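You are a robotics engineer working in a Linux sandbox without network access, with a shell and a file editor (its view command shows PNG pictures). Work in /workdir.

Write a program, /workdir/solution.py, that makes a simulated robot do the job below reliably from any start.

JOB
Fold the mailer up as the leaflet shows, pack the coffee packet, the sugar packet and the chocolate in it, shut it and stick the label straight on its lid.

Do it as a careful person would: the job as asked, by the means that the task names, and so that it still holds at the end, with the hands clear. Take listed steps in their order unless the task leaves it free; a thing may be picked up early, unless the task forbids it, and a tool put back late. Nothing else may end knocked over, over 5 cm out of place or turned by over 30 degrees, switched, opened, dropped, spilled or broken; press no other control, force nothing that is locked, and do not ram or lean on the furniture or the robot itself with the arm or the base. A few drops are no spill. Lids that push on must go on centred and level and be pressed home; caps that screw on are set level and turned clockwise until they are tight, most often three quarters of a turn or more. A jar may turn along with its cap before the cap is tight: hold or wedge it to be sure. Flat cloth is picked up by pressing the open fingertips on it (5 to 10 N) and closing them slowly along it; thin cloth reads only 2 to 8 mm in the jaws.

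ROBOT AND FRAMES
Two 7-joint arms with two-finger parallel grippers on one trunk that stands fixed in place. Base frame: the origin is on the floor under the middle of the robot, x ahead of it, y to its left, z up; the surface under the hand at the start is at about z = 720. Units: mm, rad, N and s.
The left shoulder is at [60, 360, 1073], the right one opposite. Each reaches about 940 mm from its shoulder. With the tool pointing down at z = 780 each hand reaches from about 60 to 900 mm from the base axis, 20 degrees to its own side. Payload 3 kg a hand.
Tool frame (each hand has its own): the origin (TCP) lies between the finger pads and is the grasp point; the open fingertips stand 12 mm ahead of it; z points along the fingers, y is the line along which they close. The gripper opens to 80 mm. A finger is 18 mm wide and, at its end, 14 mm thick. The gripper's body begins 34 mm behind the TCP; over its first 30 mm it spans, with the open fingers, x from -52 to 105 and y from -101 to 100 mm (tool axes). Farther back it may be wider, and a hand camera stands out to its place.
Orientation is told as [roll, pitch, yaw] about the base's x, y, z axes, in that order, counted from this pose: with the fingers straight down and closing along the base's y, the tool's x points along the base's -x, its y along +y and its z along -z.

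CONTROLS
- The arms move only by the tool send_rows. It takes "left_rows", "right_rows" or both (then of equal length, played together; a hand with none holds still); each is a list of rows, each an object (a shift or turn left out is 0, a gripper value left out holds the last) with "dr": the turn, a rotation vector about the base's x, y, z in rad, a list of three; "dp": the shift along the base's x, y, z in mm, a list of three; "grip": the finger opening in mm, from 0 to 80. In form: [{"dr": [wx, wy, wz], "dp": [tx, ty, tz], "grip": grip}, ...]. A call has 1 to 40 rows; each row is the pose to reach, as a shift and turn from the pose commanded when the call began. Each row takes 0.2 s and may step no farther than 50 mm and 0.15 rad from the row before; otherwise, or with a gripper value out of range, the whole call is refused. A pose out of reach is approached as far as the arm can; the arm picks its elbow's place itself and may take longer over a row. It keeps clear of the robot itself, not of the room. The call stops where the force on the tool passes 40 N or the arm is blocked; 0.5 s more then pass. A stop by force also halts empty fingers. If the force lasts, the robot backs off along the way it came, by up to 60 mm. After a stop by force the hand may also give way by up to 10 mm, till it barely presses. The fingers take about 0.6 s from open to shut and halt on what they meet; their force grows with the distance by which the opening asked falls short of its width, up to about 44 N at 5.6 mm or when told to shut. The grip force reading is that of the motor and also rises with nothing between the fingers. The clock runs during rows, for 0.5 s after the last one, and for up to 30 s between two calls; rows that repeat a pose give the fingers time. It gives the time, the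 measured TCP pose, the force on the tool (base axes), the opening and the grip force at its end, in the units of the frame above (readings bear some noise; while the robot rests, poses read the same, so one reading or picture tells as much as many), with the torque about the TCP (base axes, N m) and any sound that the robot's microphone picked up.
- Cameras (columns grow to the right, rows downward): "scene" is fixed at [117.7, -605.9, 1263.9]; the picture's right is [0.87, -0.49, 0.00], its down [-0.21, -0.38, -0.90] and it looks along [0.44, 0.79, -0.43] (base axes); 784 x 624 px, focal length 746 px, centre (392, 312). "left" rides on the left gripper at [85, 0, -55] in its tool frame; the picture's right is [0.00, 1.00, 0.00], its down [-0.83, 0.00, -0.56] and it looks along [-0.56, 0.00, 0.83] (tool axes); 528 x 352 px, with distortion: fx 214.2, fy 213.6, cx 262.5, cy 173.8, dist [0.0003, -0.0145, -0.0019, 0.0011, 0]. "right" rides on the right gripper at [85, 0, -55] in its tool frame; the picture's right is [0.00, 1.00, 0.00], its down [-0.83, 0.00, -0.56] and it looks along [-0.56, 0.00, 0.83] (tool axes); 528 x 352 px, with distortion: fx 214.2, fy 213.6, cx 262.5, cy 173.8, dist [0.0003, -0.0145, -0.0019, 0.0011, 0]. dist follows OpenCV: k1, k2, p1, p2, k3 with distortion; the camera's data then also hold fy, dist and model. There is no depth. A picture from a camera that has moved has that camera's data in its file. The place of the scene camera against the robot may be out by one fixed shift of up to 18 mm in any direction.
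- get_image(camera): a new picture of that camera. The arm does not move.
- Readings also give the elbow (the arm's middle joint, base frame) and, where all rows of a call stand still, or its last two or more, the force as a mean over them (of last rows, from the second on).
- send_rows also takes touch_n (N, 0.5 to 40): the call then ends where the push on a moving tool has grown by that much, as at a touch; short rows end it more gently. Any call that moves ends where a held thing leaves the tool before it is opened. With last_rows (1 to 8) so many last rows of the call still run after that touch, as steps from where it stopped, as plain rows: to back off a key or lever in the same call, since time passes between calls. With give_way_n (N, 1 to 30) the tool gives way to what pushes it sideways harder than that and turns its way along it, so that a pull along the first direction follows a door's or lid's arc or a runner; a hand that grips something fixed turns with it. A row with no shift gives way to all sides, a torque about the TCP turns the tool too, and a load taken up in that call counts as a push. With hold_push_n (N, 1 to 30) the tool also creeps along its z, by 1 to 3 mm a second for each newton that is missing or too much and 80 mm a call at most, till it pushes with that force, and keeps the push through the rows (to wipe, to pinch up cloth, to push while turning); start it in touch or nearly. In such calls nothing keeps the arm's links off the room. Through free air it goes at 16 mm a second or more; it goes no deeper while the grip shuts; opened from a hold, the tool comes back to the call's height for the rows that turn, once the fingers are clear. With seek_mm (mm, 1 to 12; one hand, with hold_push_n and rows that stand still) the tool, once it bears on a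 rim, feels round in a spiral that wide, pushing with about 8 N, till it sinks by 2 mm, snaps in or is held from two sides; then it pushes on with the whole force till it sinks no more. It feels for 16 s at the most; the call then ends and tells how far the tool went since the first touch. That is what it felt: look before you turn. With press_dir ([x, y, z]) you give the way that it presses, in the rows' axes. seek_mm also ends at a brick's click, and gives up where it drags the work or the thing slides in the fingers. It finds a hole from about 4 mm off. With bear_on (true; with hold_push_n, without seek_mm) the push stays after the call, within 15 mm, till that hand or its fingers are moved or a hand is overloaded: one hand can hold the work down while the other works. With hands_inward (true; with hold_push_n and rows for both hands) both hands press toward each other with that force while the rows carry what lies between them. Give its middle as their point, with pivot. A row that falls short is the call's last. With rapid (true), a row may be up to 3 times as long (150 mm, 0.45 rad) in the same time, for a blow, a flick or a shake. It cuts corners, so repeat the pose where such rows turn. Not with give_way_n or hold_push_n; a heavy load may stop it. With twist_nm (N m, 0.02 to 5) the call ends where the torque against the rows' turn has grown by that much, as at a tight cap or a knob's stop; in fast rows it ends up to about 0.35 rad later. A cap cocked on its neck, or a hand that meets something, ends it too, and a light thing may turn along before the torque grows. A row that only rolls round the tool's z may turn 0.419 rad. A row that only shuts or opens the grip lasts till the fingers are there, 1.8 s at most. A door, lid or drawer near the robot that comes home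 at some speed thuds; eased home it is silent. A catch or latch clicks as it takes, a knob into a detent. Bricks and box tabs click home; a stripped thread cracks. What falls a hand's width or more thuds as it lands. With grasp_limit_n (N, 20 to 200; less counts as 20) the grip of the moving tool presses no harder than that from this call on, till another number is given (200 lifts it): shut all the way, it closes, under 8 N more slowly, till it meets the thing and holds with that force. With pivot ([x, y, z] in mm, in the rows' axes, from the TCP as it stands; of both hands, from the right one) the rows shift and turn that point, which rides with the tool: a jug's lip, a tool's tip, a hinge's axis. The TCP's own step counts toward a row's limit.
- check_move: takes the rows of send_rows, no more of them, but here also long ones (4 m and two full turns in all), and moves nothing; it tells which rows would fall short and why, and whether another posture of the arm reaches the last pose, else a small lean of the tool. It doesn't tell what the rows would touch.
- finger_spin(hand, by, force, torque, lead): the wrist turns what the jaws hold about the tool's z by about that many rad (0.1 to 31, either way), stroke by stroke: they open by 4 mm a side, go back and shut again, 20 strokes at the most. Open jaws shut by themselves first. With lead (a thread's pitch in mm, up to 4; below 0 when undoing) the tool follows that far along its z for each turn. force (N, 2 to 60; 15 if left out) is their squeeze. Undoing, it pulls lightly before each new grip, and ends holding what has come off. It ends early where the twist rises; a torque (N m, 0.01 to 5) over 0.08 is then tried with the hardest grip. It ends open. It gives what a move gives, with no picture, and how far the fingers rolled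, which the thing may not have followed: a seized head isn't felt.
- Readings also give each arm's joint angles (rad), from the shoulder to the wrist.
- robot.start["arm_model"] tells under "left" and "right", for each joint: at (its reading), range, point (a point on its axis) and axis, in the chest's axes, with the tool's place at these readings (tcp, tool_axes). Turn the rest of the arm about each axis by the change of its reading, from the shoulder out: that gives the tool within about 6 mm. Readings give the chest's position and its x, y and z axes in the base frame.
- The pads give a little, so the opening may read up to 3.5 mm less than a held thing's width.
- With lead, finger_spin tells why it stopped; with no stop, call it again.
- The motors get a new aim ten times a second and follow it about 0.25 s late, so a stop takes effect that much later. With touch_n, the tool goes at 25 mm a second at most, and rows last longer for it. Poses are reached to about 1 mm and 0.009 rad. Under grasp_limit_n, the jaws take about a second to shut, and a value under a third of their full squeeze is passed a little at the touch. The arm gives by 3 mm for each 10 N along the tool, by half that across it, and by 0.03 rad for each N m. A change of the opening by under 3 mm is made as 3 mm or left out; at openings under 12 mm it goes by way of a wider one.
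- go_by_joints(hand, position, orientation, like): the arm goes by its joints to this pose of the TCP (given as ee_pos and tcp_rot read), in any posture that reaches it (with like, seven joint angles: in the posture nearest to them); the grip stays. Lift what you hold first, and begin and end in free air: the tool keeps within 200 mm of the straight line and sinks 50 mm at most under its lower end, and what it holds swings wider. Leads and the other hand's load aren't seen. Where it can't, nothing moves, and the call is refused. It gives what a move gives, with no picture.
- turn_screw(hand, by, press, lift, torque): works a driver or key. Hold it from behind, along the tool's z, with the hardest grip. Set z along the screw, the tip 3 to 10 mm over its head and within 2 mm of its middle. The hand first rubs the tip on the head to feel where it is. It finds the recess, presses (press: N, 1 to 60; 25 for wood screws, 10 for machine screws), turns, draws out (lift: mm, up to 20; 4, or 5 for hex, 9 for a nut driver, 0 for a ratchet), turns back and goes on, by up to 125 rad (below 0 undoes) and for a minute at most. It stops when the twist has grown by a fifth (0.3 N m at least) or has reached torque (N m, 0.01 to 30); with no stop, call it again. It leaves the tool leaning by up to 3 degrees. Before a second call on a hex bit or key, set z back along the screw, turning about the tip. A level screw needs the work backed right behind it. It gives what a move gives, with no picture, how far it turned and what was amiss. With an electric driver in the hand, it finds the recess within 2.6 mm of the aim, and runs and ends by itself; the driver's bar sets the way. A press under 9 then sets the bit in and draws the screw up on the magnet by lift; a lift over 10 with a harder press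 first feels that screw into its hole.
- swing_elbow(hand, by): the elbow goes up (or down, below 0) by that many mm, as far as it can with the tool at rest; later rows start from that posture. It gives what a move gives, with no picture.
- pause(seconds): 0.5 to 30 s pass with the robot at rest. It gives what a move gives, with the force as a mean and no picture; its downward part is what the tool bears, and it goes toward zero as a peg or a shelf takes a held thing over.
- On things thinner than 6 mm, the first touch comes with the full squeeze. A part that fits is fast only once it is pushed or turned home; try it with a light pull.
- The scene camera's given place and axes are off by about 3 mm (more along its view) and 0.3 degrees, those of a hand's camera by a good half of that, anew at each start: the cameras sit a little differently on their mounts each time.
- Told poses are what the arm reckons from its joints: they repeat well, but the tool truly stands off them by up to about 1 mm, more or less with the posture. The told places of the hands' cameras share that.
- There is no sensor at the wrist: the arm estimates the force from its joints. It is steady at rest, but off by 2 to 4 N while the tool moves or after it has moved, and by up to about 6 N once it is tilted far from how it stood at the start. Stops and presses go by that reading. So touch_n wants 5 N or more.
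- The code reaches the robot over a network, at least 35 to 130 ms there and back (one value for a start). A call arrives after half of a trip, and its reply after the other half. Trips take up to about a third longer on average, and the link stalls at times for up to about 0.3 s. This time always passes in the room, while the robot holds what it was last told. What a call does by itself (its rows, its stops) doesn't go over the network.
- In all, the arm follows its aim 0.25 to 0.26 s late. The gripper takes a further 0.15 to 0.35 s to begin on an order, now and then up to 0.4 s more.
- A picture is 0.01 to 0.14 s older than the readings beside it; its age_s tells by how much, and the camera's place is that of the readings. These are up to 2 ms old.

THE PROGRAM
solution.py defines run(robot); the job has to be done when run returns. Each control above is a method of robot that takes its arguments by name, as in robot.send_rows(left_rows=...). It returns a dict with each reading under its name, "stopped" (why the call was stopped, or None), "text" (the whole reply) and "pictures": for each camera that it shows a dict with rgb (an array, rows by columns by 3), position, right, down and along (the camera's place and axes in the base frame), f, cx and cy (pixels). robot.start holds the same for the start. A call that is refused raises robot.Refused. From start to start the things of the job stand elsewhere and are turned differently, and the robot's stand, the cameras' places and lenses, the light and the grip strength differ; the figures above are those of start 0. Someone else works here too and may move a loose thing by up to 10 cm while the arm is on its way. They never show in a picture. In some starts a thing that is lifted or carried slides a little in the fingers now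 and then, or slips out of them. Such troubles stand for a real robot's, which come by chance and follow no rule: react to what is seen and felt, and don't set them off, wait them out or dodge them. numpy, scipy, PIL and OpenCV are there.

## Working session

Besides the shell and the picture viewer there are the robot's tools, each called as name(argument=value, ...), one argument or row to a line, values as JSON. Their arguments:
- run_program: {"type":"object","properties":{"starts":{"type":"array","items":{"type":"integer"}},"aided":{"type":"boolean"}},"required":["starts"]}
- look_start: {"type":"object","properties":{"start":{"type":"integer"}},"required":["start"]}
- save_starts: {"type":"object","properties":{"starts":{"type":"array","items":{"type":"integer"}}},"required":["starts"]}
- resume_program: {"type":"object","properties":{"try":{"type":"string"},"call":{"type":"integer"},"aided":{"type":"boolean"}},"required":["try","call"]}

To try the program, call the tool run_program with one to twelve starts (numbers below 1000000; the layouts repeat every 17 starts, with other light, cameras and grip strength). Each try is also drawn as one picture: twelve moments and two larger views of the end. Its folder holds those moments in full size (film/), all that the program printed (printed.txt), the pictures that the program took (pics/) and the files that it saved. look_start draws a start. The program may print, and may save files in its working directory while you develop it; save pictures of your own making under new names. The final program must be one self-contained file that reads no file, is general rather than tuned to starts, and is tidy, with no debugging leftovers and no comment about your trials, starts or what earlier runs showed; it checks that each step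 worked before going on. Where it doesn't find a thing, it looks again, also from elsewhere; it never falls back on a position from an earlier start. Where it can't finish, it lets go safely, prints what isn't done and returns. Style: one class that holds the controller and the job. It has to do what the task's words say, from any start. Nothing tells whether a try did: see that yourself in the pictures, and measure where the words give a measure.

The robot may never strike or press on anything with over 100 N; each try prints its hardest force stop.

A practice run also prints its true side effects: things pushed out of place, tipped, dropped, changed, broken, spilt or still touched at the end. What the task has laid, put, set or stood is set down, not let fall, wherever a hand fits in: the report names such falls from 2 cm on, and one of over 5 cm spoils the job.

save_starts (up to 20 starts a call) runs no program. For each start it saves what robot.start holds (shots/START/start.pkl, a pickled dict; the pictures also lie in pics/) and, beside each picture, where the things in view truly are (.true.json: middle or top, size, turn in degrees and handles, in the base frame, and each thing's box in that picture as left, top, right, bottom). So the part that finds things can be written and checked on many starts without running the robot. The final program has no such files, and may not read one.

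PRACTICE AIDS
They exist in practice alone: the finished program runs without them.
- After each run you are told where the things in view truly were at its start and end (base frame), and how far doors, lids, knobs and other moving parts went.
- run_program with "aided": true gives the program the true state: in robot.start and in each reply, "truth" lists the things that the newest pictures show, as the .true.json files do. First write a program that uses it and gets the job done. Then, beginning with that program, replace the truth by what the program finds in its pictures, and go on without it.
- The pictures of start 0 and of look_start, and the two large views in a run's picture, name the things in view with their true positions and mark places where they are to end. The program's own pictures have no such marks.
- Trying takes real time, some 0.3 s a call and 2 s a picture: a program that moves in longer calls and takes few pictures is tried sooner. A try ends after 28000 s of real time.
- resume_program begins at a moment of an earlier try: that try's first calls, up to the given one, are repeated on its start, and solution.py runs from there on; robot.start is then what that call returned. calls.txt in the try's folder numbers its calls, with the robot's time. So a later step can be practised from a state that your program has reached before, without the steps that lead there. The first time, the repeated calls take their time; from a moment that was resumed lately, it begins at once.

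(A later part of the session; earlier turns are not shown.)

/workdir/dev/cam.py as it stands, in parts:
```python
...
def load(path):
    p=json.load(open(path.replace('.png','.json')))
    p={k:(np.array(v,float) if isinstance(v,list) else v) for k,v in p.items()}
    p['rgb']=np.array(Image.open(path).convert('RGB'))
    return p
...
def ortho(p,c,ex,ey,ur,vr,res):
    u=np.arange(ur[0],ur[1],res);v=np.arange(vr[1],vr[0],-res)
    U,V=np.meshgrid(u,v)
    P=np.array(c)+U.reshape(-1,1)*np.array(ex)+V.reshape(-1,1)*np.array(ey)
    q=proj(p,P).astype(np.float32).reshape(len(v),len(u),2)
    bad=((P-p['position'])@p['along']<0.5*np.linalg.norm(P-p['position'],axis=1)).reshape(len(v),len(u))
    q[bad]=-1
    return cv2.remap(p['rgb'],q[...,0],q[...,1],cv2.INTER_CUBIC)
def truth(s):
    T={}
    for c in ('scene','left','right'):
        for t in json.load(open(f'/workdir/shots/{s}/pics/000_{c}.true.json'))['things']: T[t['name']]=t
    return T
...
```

View /workdir/runs/016_start7/film.png

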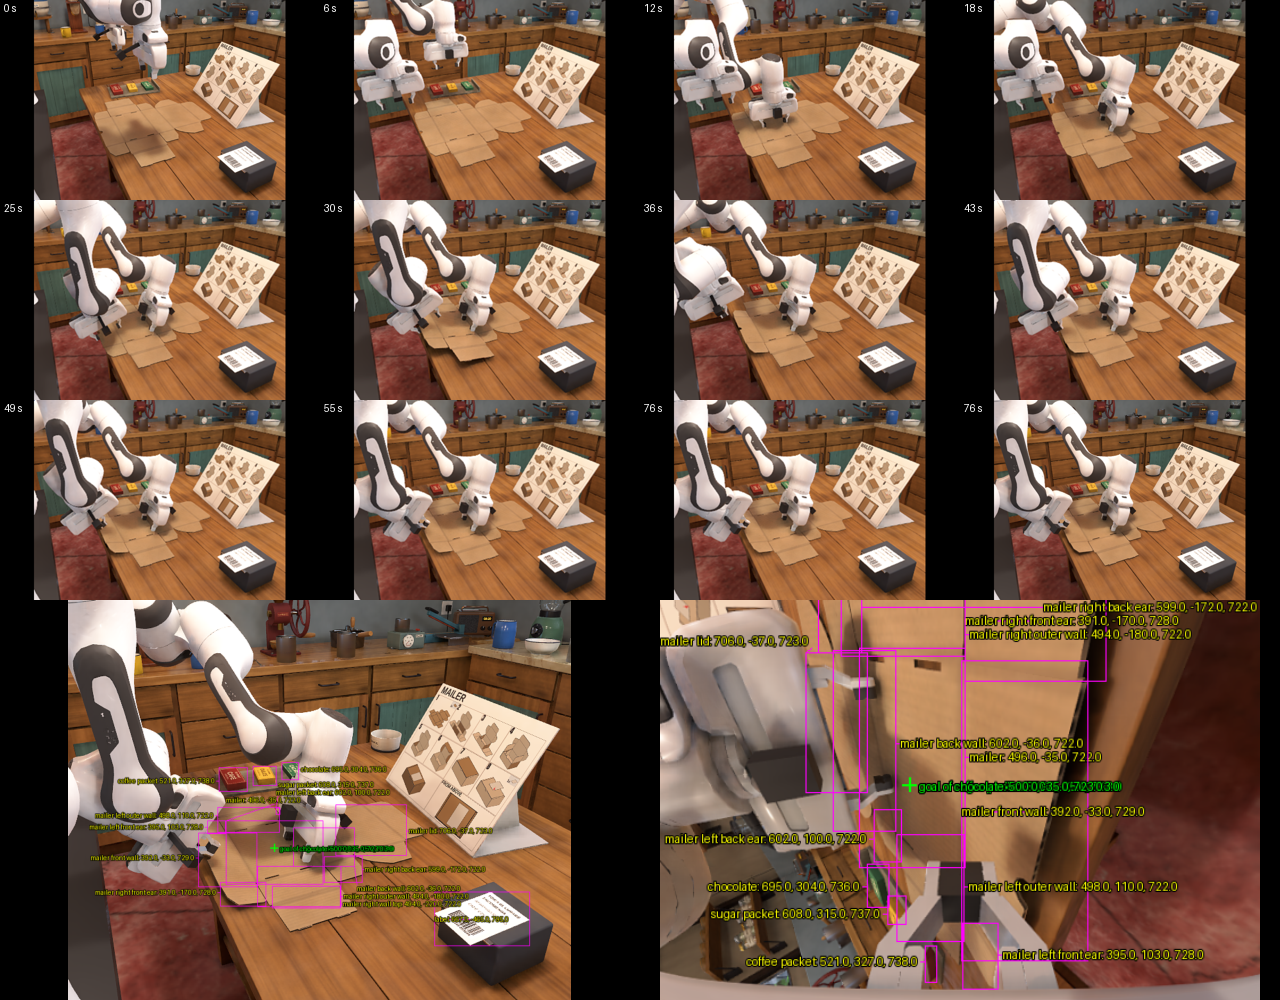

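```bash
cd /workdir; cat > dev/model.py <<'E'
import numpy as np
HALF=[(0,-141.5),(105,-141.5),(105,-139),(145,-137),(169,-124),(169,-72),(181,-69),(181,-65.5),(259,-63),(259,63),(181,65.5),(181,69),(169,72),(169,124),(145,137),(105,139),(97,145),(120,152),(140,171),(159,200),(159,246),(97,269),(91.5,276.6),(91.5,328),(78,342),(0,342)]
OUT=np.array(HALF+[(-x,y) for x,y in HALF[::-1]],float)
E
python3 - <<'E'
import sys; sys.path.insert(0,'dev')
from cam import *; from model import *
ims=[]
for s in range(17):
    T=truth(s); p=load(f'shots/{s}/pics/000_scene.png')
    res=3.2; im=ortho(p,[0,0,720],[0,-1,0],[1,0,0],(-640,640),(150,1050),res).copy()
    def px(P): P=np.atleast_2d(P); return np.c_[(-P[:,1]+640)/res,(1050-P[:,0])/res].astype(np.int32)
    def poly(t,pts,col):
        a=np.radians(t['yaw']);R=np.array([[np.cos(a),-np.sin(a)],[np.sin(a),np.cos(a)]]);cv2.polylines(im,[px(pts@R.T+t['centre'][:2])],True,col,1)
    sq=np.array([(-.5,-.5),(.5,-.5),(.5,.5),(-.5,.5)])
    poly(T['mailer'],OUT,(0,255,255))
    l=T['label']; poly(l,sq*[76,114],(255,255,255)); poly(l,sq*[120,130]+[0,26],(255,0,255))
    if 'label feeder' in T and s==2: print(T['label feeder'])
    c=T['sugar packet']; poly(dict(c,yaw=c['yaw']+2),sq*[150,270]+[0,7],(0,255,0))
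    cv2.putText(im,str(s),(5,20),0,0.7,(255,255,0),2)
    ims.append(im)
ims+= [ims[0]*0]*3
Image.fromarray(np.vstack([np.hstack(ims[i:i+4]) for i in range(0,20,4)])).save('view/a.png')
E
```

```text
{'name': 'label feeder', 'centre': [685.0, -242.0, 757.0], 'size': [120.0, 118.0, 75.0], 'yaw': -92.0, 'tilt': 0, 'foot_top_z': [720.0, 795.0], 'box': [25, 143, 154, 226]}
```

View /workdir/view/a.png

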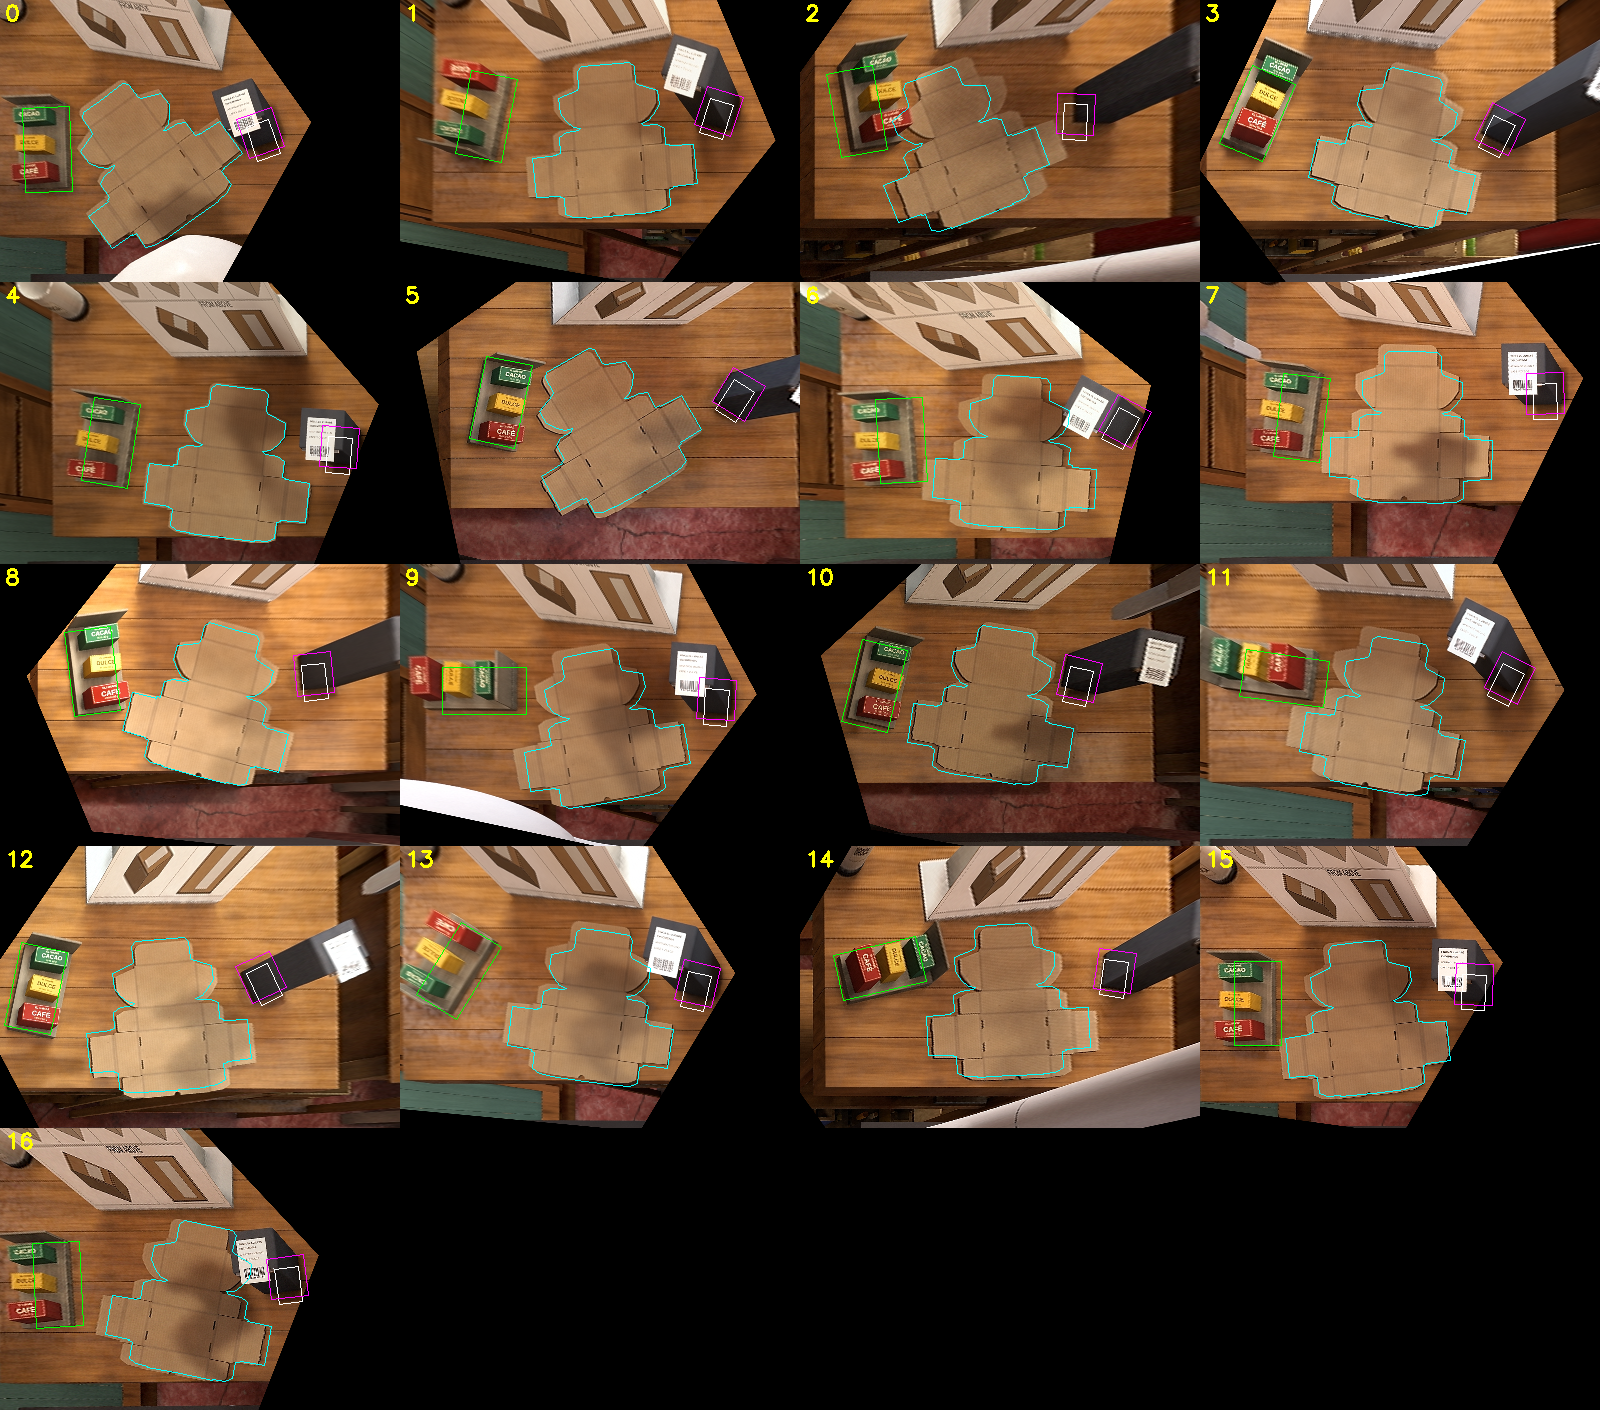

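```bash
cd /workdir; ls; ls dev view runs; cat dev/base.py; cat dev/cam.py; cat dev/kin.py; cat dev/model.py; cat dev/mont.py
```

```text
dev
pics
runs
shots
solution.py
start0
view
dev:
base.py
cam.py
e1.py
kin.py
log1.pkl
model.py
mont.py
tail.sh

runs:
002_start0
003_start0
004_start0
005_start7
006_start7
007_start7
008_start7
009_start7
010_start7
011_start7
012_start7
013_start7
014_start7
015_start7
016_start7

view:
a.png
b.png
import numpy as np, cv2, pickle
from scipy.spatial.transform import Rotation as Rot
R0 = np.diag([-1.0, 1.0, -1.0])
np.set_printoptions(suppress=True, linewidth=200, precision=1)
def unit(v):
    v = np.asarray(v, float); return v / np.linalg.norm(v)
def rpy(r): return Rot.from_euler('xyz', r).as_matrix() @ R0
def axes(z, x):
    z = unit(z); x = np.asarray(x, float); x = unit(x - z * (x @ z))
    return np.c_[x, np.cross(z, x), z]
class Dev:
    def __init__(s, robot):
        s.r = robot; s.last = robot.start; s.cmd = {}
        for h in ('left', 'right'): s.cmd[h] = s.pose(h)
    def pose(s, h):
        return np.array(s.last[h + '_ee_pos'], float), rpy(s.last[h + '_tcp_rot'])
    def send(s, paths, **kw):
        # paths: hand -> list of (p,R,grip)
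        if len(paths) == 1:
            (h, path), = paths.items()
            paths = {h: s.line(s.cmd[h], path[0][:2], path[0][2])[:-1] + list(path)}
        n = max(len(v) for v in paths.values())
        for i in range(0, n, 40):
            a = {}
            for h, path in paths.items():
                path = list(path) + [path[-1]] * (n - len(path))
                p0, r0 = s.cmd[h]; rows = []
                for p, R, g in path[i:i + 40]:
                    row = {'dp': [float(v) for v in p - p0], 'dr': [float(v) for v in Rot.from_matrix(R @ r0.T).as_rotvec()]}
                    if g is not None: row['grip'] = float(g)
                    rows.append(row)
                a[h + '_rows'] = rows
            s.last = s.r.send_rows(**a, **kw)
            for h, path in paths.items():
                path = list(path) + [path[-1]] * (n - len(path))
                s.cmd[h] = path[i:i + 40][-1][:2]
                p, R = s.pose(h)
                if s.last['stopped'] or np.linalg.norm(p - s.cmd[h][0]) > 10: s.cmd[h] = (p, R)
            if s.last['stopped']:
                print('STOP', s.last['stopped']); break
        return s.last
    def line(s, a, b, g=None, step=45, turn=0.14):
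        rv = Rot.from_matrix(b[1] @ a[1].T).as_rotvec(); d = np.asarray(b[0], float) - a[0]
        n = max(1, int(np.ceil(max(np.linalg.norm(d) / step, np.linalg.norm(rv) / turn))))
        return [(a[0] + d * k / n, Rot.from_rotvec(rv * k / n).as_matrix() @ a[1], g) for k in range(1, n + 1)]
    def go(s, h, p, R=None, g=None, step=45, turn=0.14, **kw):
        R = s.cmd[h][1] if R is None else R
        return s.send({h: s.line(s.cmd[h], (np.array(p, float), R), g, step, turn)}, **kw)
    def pic(s, c):
        r = s.r.get_image(camera=c); s.lastpic = r
        return r['pictures'][c] if 'pictures' in r else r
    def camgo(s, h, campos, along, right):
        along = unit(along); right = unit(np.array(right) - along * (along @ np.array(right))); down = np.cross(along, right)
        C = np.c_[right, down, along]; T = np.array([[0, 1, 0], [-.8263, 0, -.5633], [-.5633, 0, .8263]]).T
        R = Rot.from_matrix(C @ T.T).as_matrix()
        return s.go(h, np.array(campos) - R @ np.array([85, 0, -55.]), R)
    # ---- mailer frame helpers (aided)
    def truth(s, cams=('scene',), show=True):
        T = {}
        for c in cams:
            s.pic(c)
            for t in s.lastpic['truth']: T[t['name']] = t
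        if show:
            print('  T', {n.replace('mailer ', ''): t['now'] for n, t in T.items() if 'now' in t and abs(t['now']) > 0.4}, (T['mailer']['centre'], T['mailer']['yaw'], T['mailer']['tilt']) if 'mailer' in T else None)
        return T
    def setframe(s, c, yaw):
        s.c = np.array([c[0], c[1], 720.]); s.M = Rot.from_euler('z', yaw, degrees=True).as_matrix()
    def W(s, p): return s.c + s.M @ np.array(p, float)
    def WR(s, z, x): return s.M @ axes(z, x)
    def rep(s, h, tag=''):
        p, R = s.pose(h)
        print(tag, h, 't', s.last['time'], 'p', s.M.T @ (p - s.c), 'F', s.M.T @ np.array(s.last[h + '_contact_force']), 'w', s.last[h + '_gripper_width'], [l for l in s.last['text'].split('\n') if 'reach' in l or 'sound' in l or 'heard' in l])
    def mgo(s, h, p, R=None, **kw):
        return s.go(h, s.W(p), R, **kw)
    def go2(s, L, Rr, step=45, turn=0.14, hold=0, **kw):
        tg = {'left': L, 'right': Rr}; n = 1
        for h in tg:
            t = tg[h]; tg[h] = (s.W(t[0]), s.cmd[h][1] if len(t) < 2 or t[1] is None else t[1], t[2] if len(t) > 2 else None)
            n = max(n, len(s.line(s.cmd[h], tg[h][:2], None, step, turn)))
        paths = {}
        for h in tg:
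            a = s.cmd[h]; b = tg[h]; rv = Rot.from_matrix(b[1] @ a[1].T).as_rotvec()
            paths[h] = [(a[0] + (b[0] - a[0]) * k / n, Rot.from_rotvec(rv * k / n).as_matrix() @ a[1], b[2]) for k in list(range(1, n + 1)) + [n] * hold]
        return s.send(paths, **kw)
    def loc(s, h): return s.M.T @ (s.pose(h)[0] - s.c)
import numpy as np, cv2, json, pickle
from PIL import Image
def load(path):
    p=json.load(open(path.replace('.png','.json')))
    p={k:(np.array(v,float) if isinstance(v,list) else v) for k,v in p.items()}
    p['rgb']=np.array(Image.open(path).convert('RGB'))
    return p
def proj(p,P):
    P=np.atleast_2d(P)-p['position']
    x=P@p['right'];y=P@p['down'];z=P@p['along']
    x=x/z;y=y/z
    if 'dist' in p:
        k1,k2,p1,p2,k3=p['dist'];r2=x*x+y*y
        g=1+k1*r2+k2*r2*r2+k3*r2**3
        x,y=x*g+2*p1*x*y+p2*(r2+2*x*x),y*g+p1*(r2+2*y*y)+2*p2*x*y
    return np.c_[p['f']*x+p['cx'],p.get('fy',p['f'])*y+p['cy']]
def ray(p,uv):
    uv=np.atleast_2d(np.array(uv,float))
    K=np.array([[p['f'],0,p['cx']],[0,p.get('fy',p['f']),p['cy']],[0,0,1]])
    n=cv2.undistortPoints(uv.reshape(-1,1,2),K,np.array(p.get('dist',np.zeros(5)),float)).reshape(-1,2)
    return n[:,:1]*p['right']+n[:,1:]*p['down']+p['along']
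def onz(p,uv,z):
    d=ray(p,uv);t=(z-p['position'][2])/d[:,2]
    return p['position']+d*t[:,None]
def ortho(p,c,ex,ey,ur,vr,res):
    u=np.arange(ur[0],ur[1],res);v=np.arange(vr[1],vr[0],-res)
    U,V=np.meshgrid(u,v)
    P=np.array(c)+U.reshape(-1,1)*np.array(ex)+V.reshape(-1,1)*np.array(ey)
    q=proj(p,P).astype(np.float32).reshape(len(v),len(u),2)
    bad=((P-p['position'])@p['along']<0.5*np.linalg.norm(P-p['position'],axis=1)).reshape(len(v),len(u))
    q[bad]=-1
    return cv2.remap(p['rgb'],q[...,0],q[...,1],cv2.INTER_CUBIC)
def truth(s):
    T={}
    for c in ('scene','left','right'):
        for t in json.load(open(f'/workdir/shots/{s}/pics/000_{c}.true.json'))['things']: T[t['name']]=t
    return T
def start(s): return pickle.load(open(f'/workdir/shots/{s}/start.pkl','rb'))
import numpy as np, pickle
from scipy.spatial.transform import Rotation as Rot
AM=pickle.load(open('/workdir/shots/0/start.pkl','rb'))['arm_model']
CH=np.array([0,0,1073.])
R0=np.diag([-1.,1,-1])
def unit(v): v=np.asarray(v,float); return v/np.linalg.norm(v)
def rpy(r): return Rot.from_euler('xyz',r).as_matrix()@R0
def axes(z,x):
    z=unit(z);x=np.asarray(x,float);x=unit(x-z*(x@z));return np.c_[x,np.cross(z,x),z]
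def rod(a,t):
    K=np.array([[0,-a[2],a[1]],[a[2],0,-a[0]],[-a[1],a[0],0]]);return np.eye(3)+np.sin(t)*K+(1-np.cos(t))*K@K
class Arm:
    def __init__(s,h):
        m=AM[h];s.h=h;s.at=np.array(m['at']);s.rng=np.array(m['range']);s.P=np.array(m['point'])+CH;s.A=np.array([unit(a) for a in m['axis']])
        s.tcp=np.array(m['tcp'])+CH;s.R=Rot.from_matrix(np.array(m['tool_axes']).T).as_matrix()
    def fk(s,q):
        R=np.eye(3);t=np.zeros(3);P=[];A=[]
        for i in range(7):
            p=R@s.P[i]+t;a=R@s.A[i];P.append(p);A.append(a)
            Q=rod(a,q[i]-s.at[i]);R=Q@R;t=Q@(t-p)+p
        return R@s.tcp+t,R@s.R,np.array(P),np.array(A)
    def jac(s,q):
        p,R,P,A=s.fk(q);return p,R,np.r_[np.cross(A,p-P).T/300,A.T]
    def ik(s,p,R,q,qref=None,it=60):
        q=np.array(q,float)
        for k in range(it):
            pp,RR,J=s.jac(q);e=np.r_[(p-pp)/300,Rot.from_matrix(R@RR.T).as_rotvec()]
            Ji=J.T@np.linalg.inv(J@J.T+1e-4*np.eye(6));dq=Ji@e
            if qref is not None: dq+=(np.eye(7)-np.linalg.pinv(J)@J)@(0.3*(qref-q))
            n=np.abs(dq).max()
            q=np.clip(q+dq*min(1,0.3/max(n,1e-9)),s.rng[:,0],s.rng[:,1])
            if n<1e-4:break
        pp,RR,_,_=s.fk(q)
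        return q,np.linalg.norm(p-pp),np.linalg.norm(Rot.from_matrix(R@RR.T).as_rotvec())
ARM={h:Arm(h) for h in ('left','right')}
import numpy as np
HALF=[(0,-141.5),(105,-141.5),(105,-139),(145,-137),(169,-124),(169,-72),(181,-69),(181,-65.5),(259,-63),(259,63),(181,65.5),(181,69),(169,72),(169,124),(145,137),(105,139),(97,145),(120,152),(140,171),(159,200),(159,246),(97,269),(91.5,276.6),(91.5,328),(78,342),(0,342)]
OUT=np.array(HALF+[(-x,y) for x,y in HALF[::-1]],float)
import sys
from PIL import Image
def mont(files,out,cols,scale=1.0):
    ims=[Image.open(f).convert('RGB') for f in files]
    w,h=int(max(i.width for i in ims)*scale),int(max(i.height for i in ims)*scale)
    rows=(len(ims)+cols-1)//cols
    M=Image.new('RGB',(w*cols,h*rows))
    for k,i in enumerate(ims):
        M.paste(i.resize((int(i.width*scale),int(i.height*scale)),Image.LANCZOS),((k%cols)*w,(k//cols)*h))
    M.save(out)
if __name__=='__main__':
    mont(sys.argv[4:],sys.argv[1],int(sys.argv[2]),float(sys.argv[3]))
```

View /workdir/start0/pics/000_scene.png

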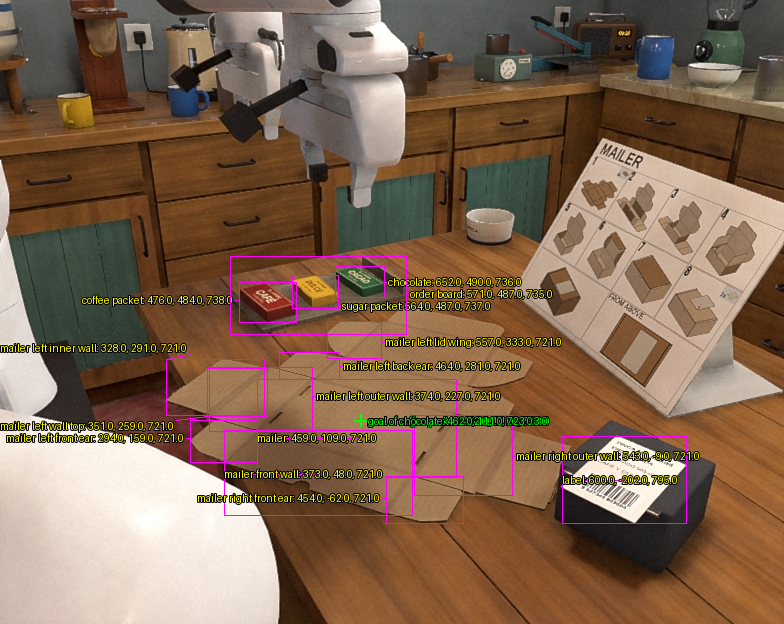

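```bash
cd /workdir; cat dev/e1.py; cat dev/tail.sh; tail -40 runs/016_start7/printed.txt; cat shots/0/pics/000_scene.true.json | head -c 6000; ls shots/0 shots/0/pics
```

```text
def run(robot):
    d = Dev(robot)
    T={t['name']:t for t in robot.start['truth']}
    d.setframe(T['mailer']['centre'],T['mailer']['yaw'])
    RL=d.WR([0.0,-0.35,-1],[0,1,0])
    X=30
    def pad(y,z,b,g=80):
        b=np.radians(b); R=d.WR([0,np.sin(b),-np.cos(b)],[1,0,0])
        n=d.M@np.array([0,np.cos(b),np.sin(b)])
        return d.W([X,y,z])-12*R[:,2]+n*g/2,R,g
    d.go('right',*pad(-250,150,3))
    d.mgo('left',[-200,50,200],d.WR([0,0,-1],[-1,0,0]),g=80)
    d.mgo('left',[0,30,25],d.WR([0,0,-1],[-1,0,0])); d.mgo('left',[0,30,10],step=2,touch_n=6); d.rep('left')
    p,R=d.cmd['left']
    d.send({'left':d.line((p,R),(p+d.M@[0,-25,0],R),step=5)},hold_push_n=6,press_dir=[0,0,-1]); d.rep('left')
    d.cmd['left']=d.pose('left'); d.mgo('left',[0,0,40])
    T=d.truth(('left',)); d.setframe(T['mailer']['centre'],T['mailer']['yaw'])
    d.mgo('left',[X,62,60],RL)
    d.mgo('left',[X,62,25])
    d.mgo('left',[X,62,10],step=2,touch_n=6); d.rep('left')
    d.send({'left':[(*d.cmd['left'],None)]*5},hold_push_n=20,bear_on=True,press_dir=[0,0,-1]); d.rep('left')
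    d.go('right',*pad(-160,20,20)); d.go('right',*pad(-160,-8,20),step=5); d.rep('right'); d.go('right',*pad(-136,-3,20),step=5); d.rep('right')
    def under(a,r,b):
        a=np.radians(a); return pad(-69-r*np.cos(a)-1.5*np.sin(a),1.5+r*np.sin(a)-1.5*np.cos(a),b)
    d.send({'right':[under(a,66,20+a/2) for a in (0,5,10,15,20,25,30)]}); d.rep('right'); d.truth(('right',))
    d.go('right',*under(45,62,30)); d.rep('right'); d.truth(('right',))
    d.go('right',*under(60,62,20)); d.rep('right'); d.truth(('right',))
    d.go('right',*under(45,62,30)); d.rep('right'); d.truth(('right',))
    d.go('right',*under(30,62,30)); d.rep('right'); d.truth(('right',))
    d.go('right',*under(20,62,30)); d.rep('right'); d.truth(('right',))
    d.go('right',*under(60,62,20)); d.rep('right')
    d.go('right',*under(75,62,15));  d.rep('right'); d.truth(('right',))
    d.go('right',*under(40,62,30)); d.rep('right'); d.truth(('right',))
    def closed(a,r,b):
        b=np.radians(b);a=np.radians(a); R=d.WR([0,np.sin(b),-np.cos(b)],[1,0,0]); n=d.M@np.array([0,np.cos(b),np.sin(b)])
        return d.W([X,-69-r*np.cos(a)-1.5*np.sin(a),1.5+r*np.sin(a)-1.5*np.cos(a)])-12*R[:,2]-n*14,R,0
    d.go('right',*pad(-150,110,20)); d.go('right',*pad(-180,110,20,0));d.go('right',*closed(25,66,20))
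    for a1,back in ((90,40),(110,60),(130,70)):
        d.send({'right':[closed(a,66,max(20,a1-80)) for a in np.linspace(45,a1,8)]+[closed(a1,66,max(20,a1-80))]*3}); d.rep('right',a1)
        d.truth(('right',))
        d.send({'right':[closed(a,66,max(20,a1-80)) for a in np.linspace(a1,back,8)]+[closed(back,66,max(20,a1-80))]*3}); d.rep('right',back)
        d.truth(('right',))
    robot.pause(seconds=20); d.truth(('right',))
#!/bin/bash
ls -d /workdir/runs/* | tail -1
STOP stopped in row 8 (left hand): the force on the tool changed by as much as was asked; the commanded pose now lies on the row's line, as far along as the tool got
 left t 10.4 p [-0.1 30.5 15.5] F [0.9 1.9 0.1] w 79.9 []
 left t 11.9 p [ 0.7  5.9 15.4] F [-0.2  2.7  7.2] w 79.9 []
  T {} ([473.0, -37.0, 722.0], -91.0, 0)
STOP stopped in row 5 (left hand): the force on the tool changed by as much as was asked; the commanded pose now lies on the row's line, as far along as the tool got
 left t 18.2 p [30.  61.2 17.7] F [-0.6  0.7  0.6] w 79.9 []
 left t 19.8 p [30.4 61.5 17.4] F [-3.5 -4.6 19.1] w 79.9 []
 right t 23.0 p [  30.2 -127.    17. ] F [ 1.5 -0.1 -0.1] w 79.9 []
 right t 24.6 p [  30.  -104.9   21.6] F [ 0.  -5.9  0.7] w 79.9 []
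 right t 26.5 p [  30.4 -103.    65.7] F [ 1.4 -5.6  0.2] w 79.9 []
  T {'front wall': 5.6, 'back wall': 9.4, 'right outer wall': 1.7} ([477.0, -37.0, 733.0], -91.0, 9)
 right t 27.4 p [ 30.9 -85.7  74.4] F [ 1.4 -1.3 -2.3] w 79.9 []
  T {'front wall': 8.4, 'back wall': 13.9, 'right outer wall': 2.4} ([481.0, -37.0, 738.0], -91.0, 14)
 right t 28.5 p [ 30.6 -72.   77.6] F [ 1.1 -2.6 -1.6] w 79.9 ['right hand out of reach, approached as far as the arm can: row 2 (row 2: the arm would meet the other arm; short by 4.0 mm and 0.035 rad)']
  T {'front wall': 8.1, 'back wall': 17.7, 'right outer wall': 3.0} ([482.0, -37.0, 742.0], -91.0, 18)
 right t 29.5 p [ 29.9 -88.9  73.9] F [ 2.6  0.2 -0.8] w 79.9 []
  T {'front wall': 6.1, 'back wall': 13.9, 'right outer wall': 2.8} ([480.0, -37.0, 738.0], -91.0, 14)
 right t 30.3 p [ 30.1 -99.3  60.6] F [ 0.6 -0.8  0.4] w 79.9 []
  T {'front wall': 5.1, 'back wall': 9.1, 'right outer wall': 2.0} ([479.0, -37.0, 732.0], -91.0, 9)
 right t 31.1 p [  30.3 -102.9   50.2] F [ 1.3 -0.4 -0.5] w 79.9 []
  T {'front wall': 3.9, 'back wall': 5.8, 'right outer wall': 1.4} ([479.0, -37.0, 728.0], -91.0, 6)
 right t 32.1 p [ 29.9 -75.3  78.8] F [-1.1 -7.4  2.7] w 79.9 []
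 right t 32.9 p [ 30.1 -74.8  79.1] F [ 0.8 -7.2  2.1] w 79.9 ['right hand out of reach, approached as far as the arm can: row 1 (row 1: the arm would meet the other arm; short by 17.0 mm and 0.087 rad)']
  T {'front wall': 39.4, 'back wall': 5.1, 'right outer wall': 1.2} ([483.0, -36.0, 728.0], -91.0, 5)
 right t 33.9 p [ 29.9 -86.6  70.1] F [ 1.4 -1.9  0.8] w 79.9 []
  T {'front wall': 27.0, 'back wall': 5.2, 'right outer wall': 1.1} ([482.0, -36.0, 728.0], -91.0, 5)
STOP stopped in row 2 (left hand): the force on the tool passed its limit at 40 N (the readings are from after the stop); the commanded pose is now the measured one
90 right t 40.3 p [ 30.3 -87.6  72.6] F [ 0.7 -1.2 -0.2] w 0.0 []
  T {'back wall': 1.1, 'front wall': 15.6, 'lid': -0.7} ([481.0, -35.0, 722.0], -91.0, 0)
40 right t 43.1 p [  30.5 -137.4   47.8] F [0.6 1.  0.1] w 0.0 []
  T {'back wall': 1.1, 'front wall': 15.6, 'lid': -0.7} ([481.0, -35.0, 722.0], -91.0, 0)
110 right t 46.2 p [ 30.5 -65.7  66. ] F [ 1.1 -0.3  0.5] w 0.0 []
  T {'back wall': 1.1, 'front wall': 15.6, 'lid': -0.7} ([481.0, -35.0, 722.0], -91.0, 0)
60 right t 49.0 p [  30.1 -120.5   59.7] F [ 1.8 -0.3  0.9] w 0.0 []
  T {'back wall': 1.1, 'front wall': 15.6, 'lid': -0.7} ([481.0, -35.0, 722.0], -91.0, 0)
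130 right t 52.2 p [ 30.5 -45.8  48.7] F [ 1.6 -3.4  4.8] w 0.0 []
  T {'front wall': 11.3, 'back wall': 0.9, 'lid': -0.9} ([496.0, -35.0, 721.0], -91.0, 0)
70 right t 55.0 p [  30.9 -110.7   58.7] F [ 0.  -1.   0.4] w 0.0 []
  T {'front wall': 11.6, 'back wall': 0.9, 'lid': -0.9} ([496.0, -35.0, 722.0], -91.0, 0)
  T {'front wall': 11.6, 'back wall': 0.9, 'lid': -0.9} ([496.0, -35.0, 722.0], -91.0, 0)
{"time_s": 0.0, "things": [{"name": "mailer", "centre": [459.0, 109.0, 721.0], "size": [216.0, 138.0, 3.0], "yaw": -54.0, "tilt": 0, "foot_top_z": [720.0, 723.0], "box": [257, 379, 456, 477]}, {"name": "coffee packet", "centre": [476.0, 484.0, 738.0], "size": [110.0, 52.0, 20.0], "yaw": -85.0, "tilt": 0, "foot_top_z": [728.0, 748.0], "box": [239, 282, 296, 322]}, {"name": "mailer inside", "top": [462.0, 111.0, 723.0], "size": [172.0, 111.0], "yaw": -54.0}, {"name": "sugar packet", "centre": [564.0, 487.0, 737.0], "size": [90.0, 48.0, 18.0], "yaw": -90.0, "tilt": 0, "foot_top_z": [728.0, 746.0], "box": [292, 275, 338, 308]}, {"name": "chocolate", "centre": [652.0, 490.0, 736.0], "size": [100.0, 45.0, 17.0], "yaw": -86.0, "tilt": 0, "foot_top_z": [728.0, 745.0], "box": [335, 266, 384, 297]}, {"name": "label", "centre": [600.0, -202.0, 795.0], "size": [76.0, 114.0, 0.0], "yaw": -71.0, "tilt": 0, "foot_top_z": [794.0, 796.0], "box": [562, 436, 686, 523]}, {"name": "mailer front wall", "centre": [373.0, 48.0, 721.0], "moves": "turns", "axis": [-0.58, 0.81, 0.0], "pivot": [403.0, 69.0, 721.0], "now": 0.0, "shut_open": [90.0, 0.0], "box": [224, 430, 412, 515]}, {"name": "mailer left back ear", "centre": [464.0, 281.0, 721.0], "handles": [[445.0, 299.0, 721.0]], "moves": "turns", "axis": [0.81, 0.58, 0.0], "pivot": [484.0, 256.0, 721.0], "now": 0.0, "shut_open": [90.0, 0.0], "box":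 [279, 352, 339, 379]}, {"name": "mailer left lid wing", "centre": [557.0, 333.0, 721.0], "handles": [[552.0, 365.0, 721.0]], "moves": "turns", "axis": [0.81, 0.58, 0.0], "pivot": [571.0, 309.0, 721.0], "now": 0.0, "shut_open": [90.0, 0.0], "box": [327, 321, 381, 358]}, {"name": "mailer right front ear", "centre": [454.0, -62.0, 721.0], "handles": [[472.0, -81.0, 721.0]], "moves": "turns", "axis": [-0.81, -0.58, 0.0], "pivot": [434.0, -38.0, 721.0], "now": -0.0, "shut_open": [90.0, 0.0], "box": [386, 476, 463, 523]}, {"name": "order board", "centre": [571.0, 487.0, 735.0], "size": [150.0, 270.0, 30.0], "yaw": -88.0, "tilt": 0, "foot_top_z": [720.0, 750.0], "box": [230, 256, 406, 334]}, {"name": "mailer left inner wall", "centre": [328.0, 291.0, 721.0], "handles": [[311.0, 314.0, 721.0]], "moves": "turns", "axis": [0.81, 0.58, 0.0], "pivot": [349.0, 262.0, 721.0], "now": 0.0, "shut_open": [90.0, 0.0], "box": [166, 359, 264, 415]}, {"name": "mailer right outer wall", "centre": [543.0, -9.0, 721.0], "moves": "turns", "axis": [-0.81, -0.58, 0.0], "pivot": [522.0, 21.0, 721.0], "now": 0.0, "shut_open": [90.0, 0.0], "box": [414, 415, 512, 495]}, {"name": "mailer left wall top", "centre": [351.0, 259.0, 721.0], "moves": "turns", "axis": [0.81, 0.58, 0.0], "pivot": [353.0, 256.0, 721.0], "now": 0.0, "shut_open": [90.0, 0.0], "box": [207, 368, 267, 416]}, {"name": "mailer left outer wall", "centre": [374.0, 227.0, 721.0], "moves": "turns", "axis": [0.81, 0.58, 0.0], "pivot": [395.0, 197.0, 721.0], "now": 0.0, "shut_open": [90.0, 0.0], "box": [209, 367, 312, 431]}, {"name": "mailer left front ear", "centre": [294.0, 159.0, 721.0], "handles": [[283.0, 182.0, 721.0]], "moves": "turns", "axis": [0.81, 0.58, 0.0], "pivot": [311.0, 132.0, 721.0], "now": -0.0, "shut_open": [90.0, 0.0],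 "box": [190, 420, 257, 462]}]}shots/0:
pics
start.pkl

shots/0/pics:
000_left.json
000_left.png
000_left.true.json
000_right.json
000_right.png
000_right.true.json
000_scene.json
000_scene.png
000_scene.true.json
```

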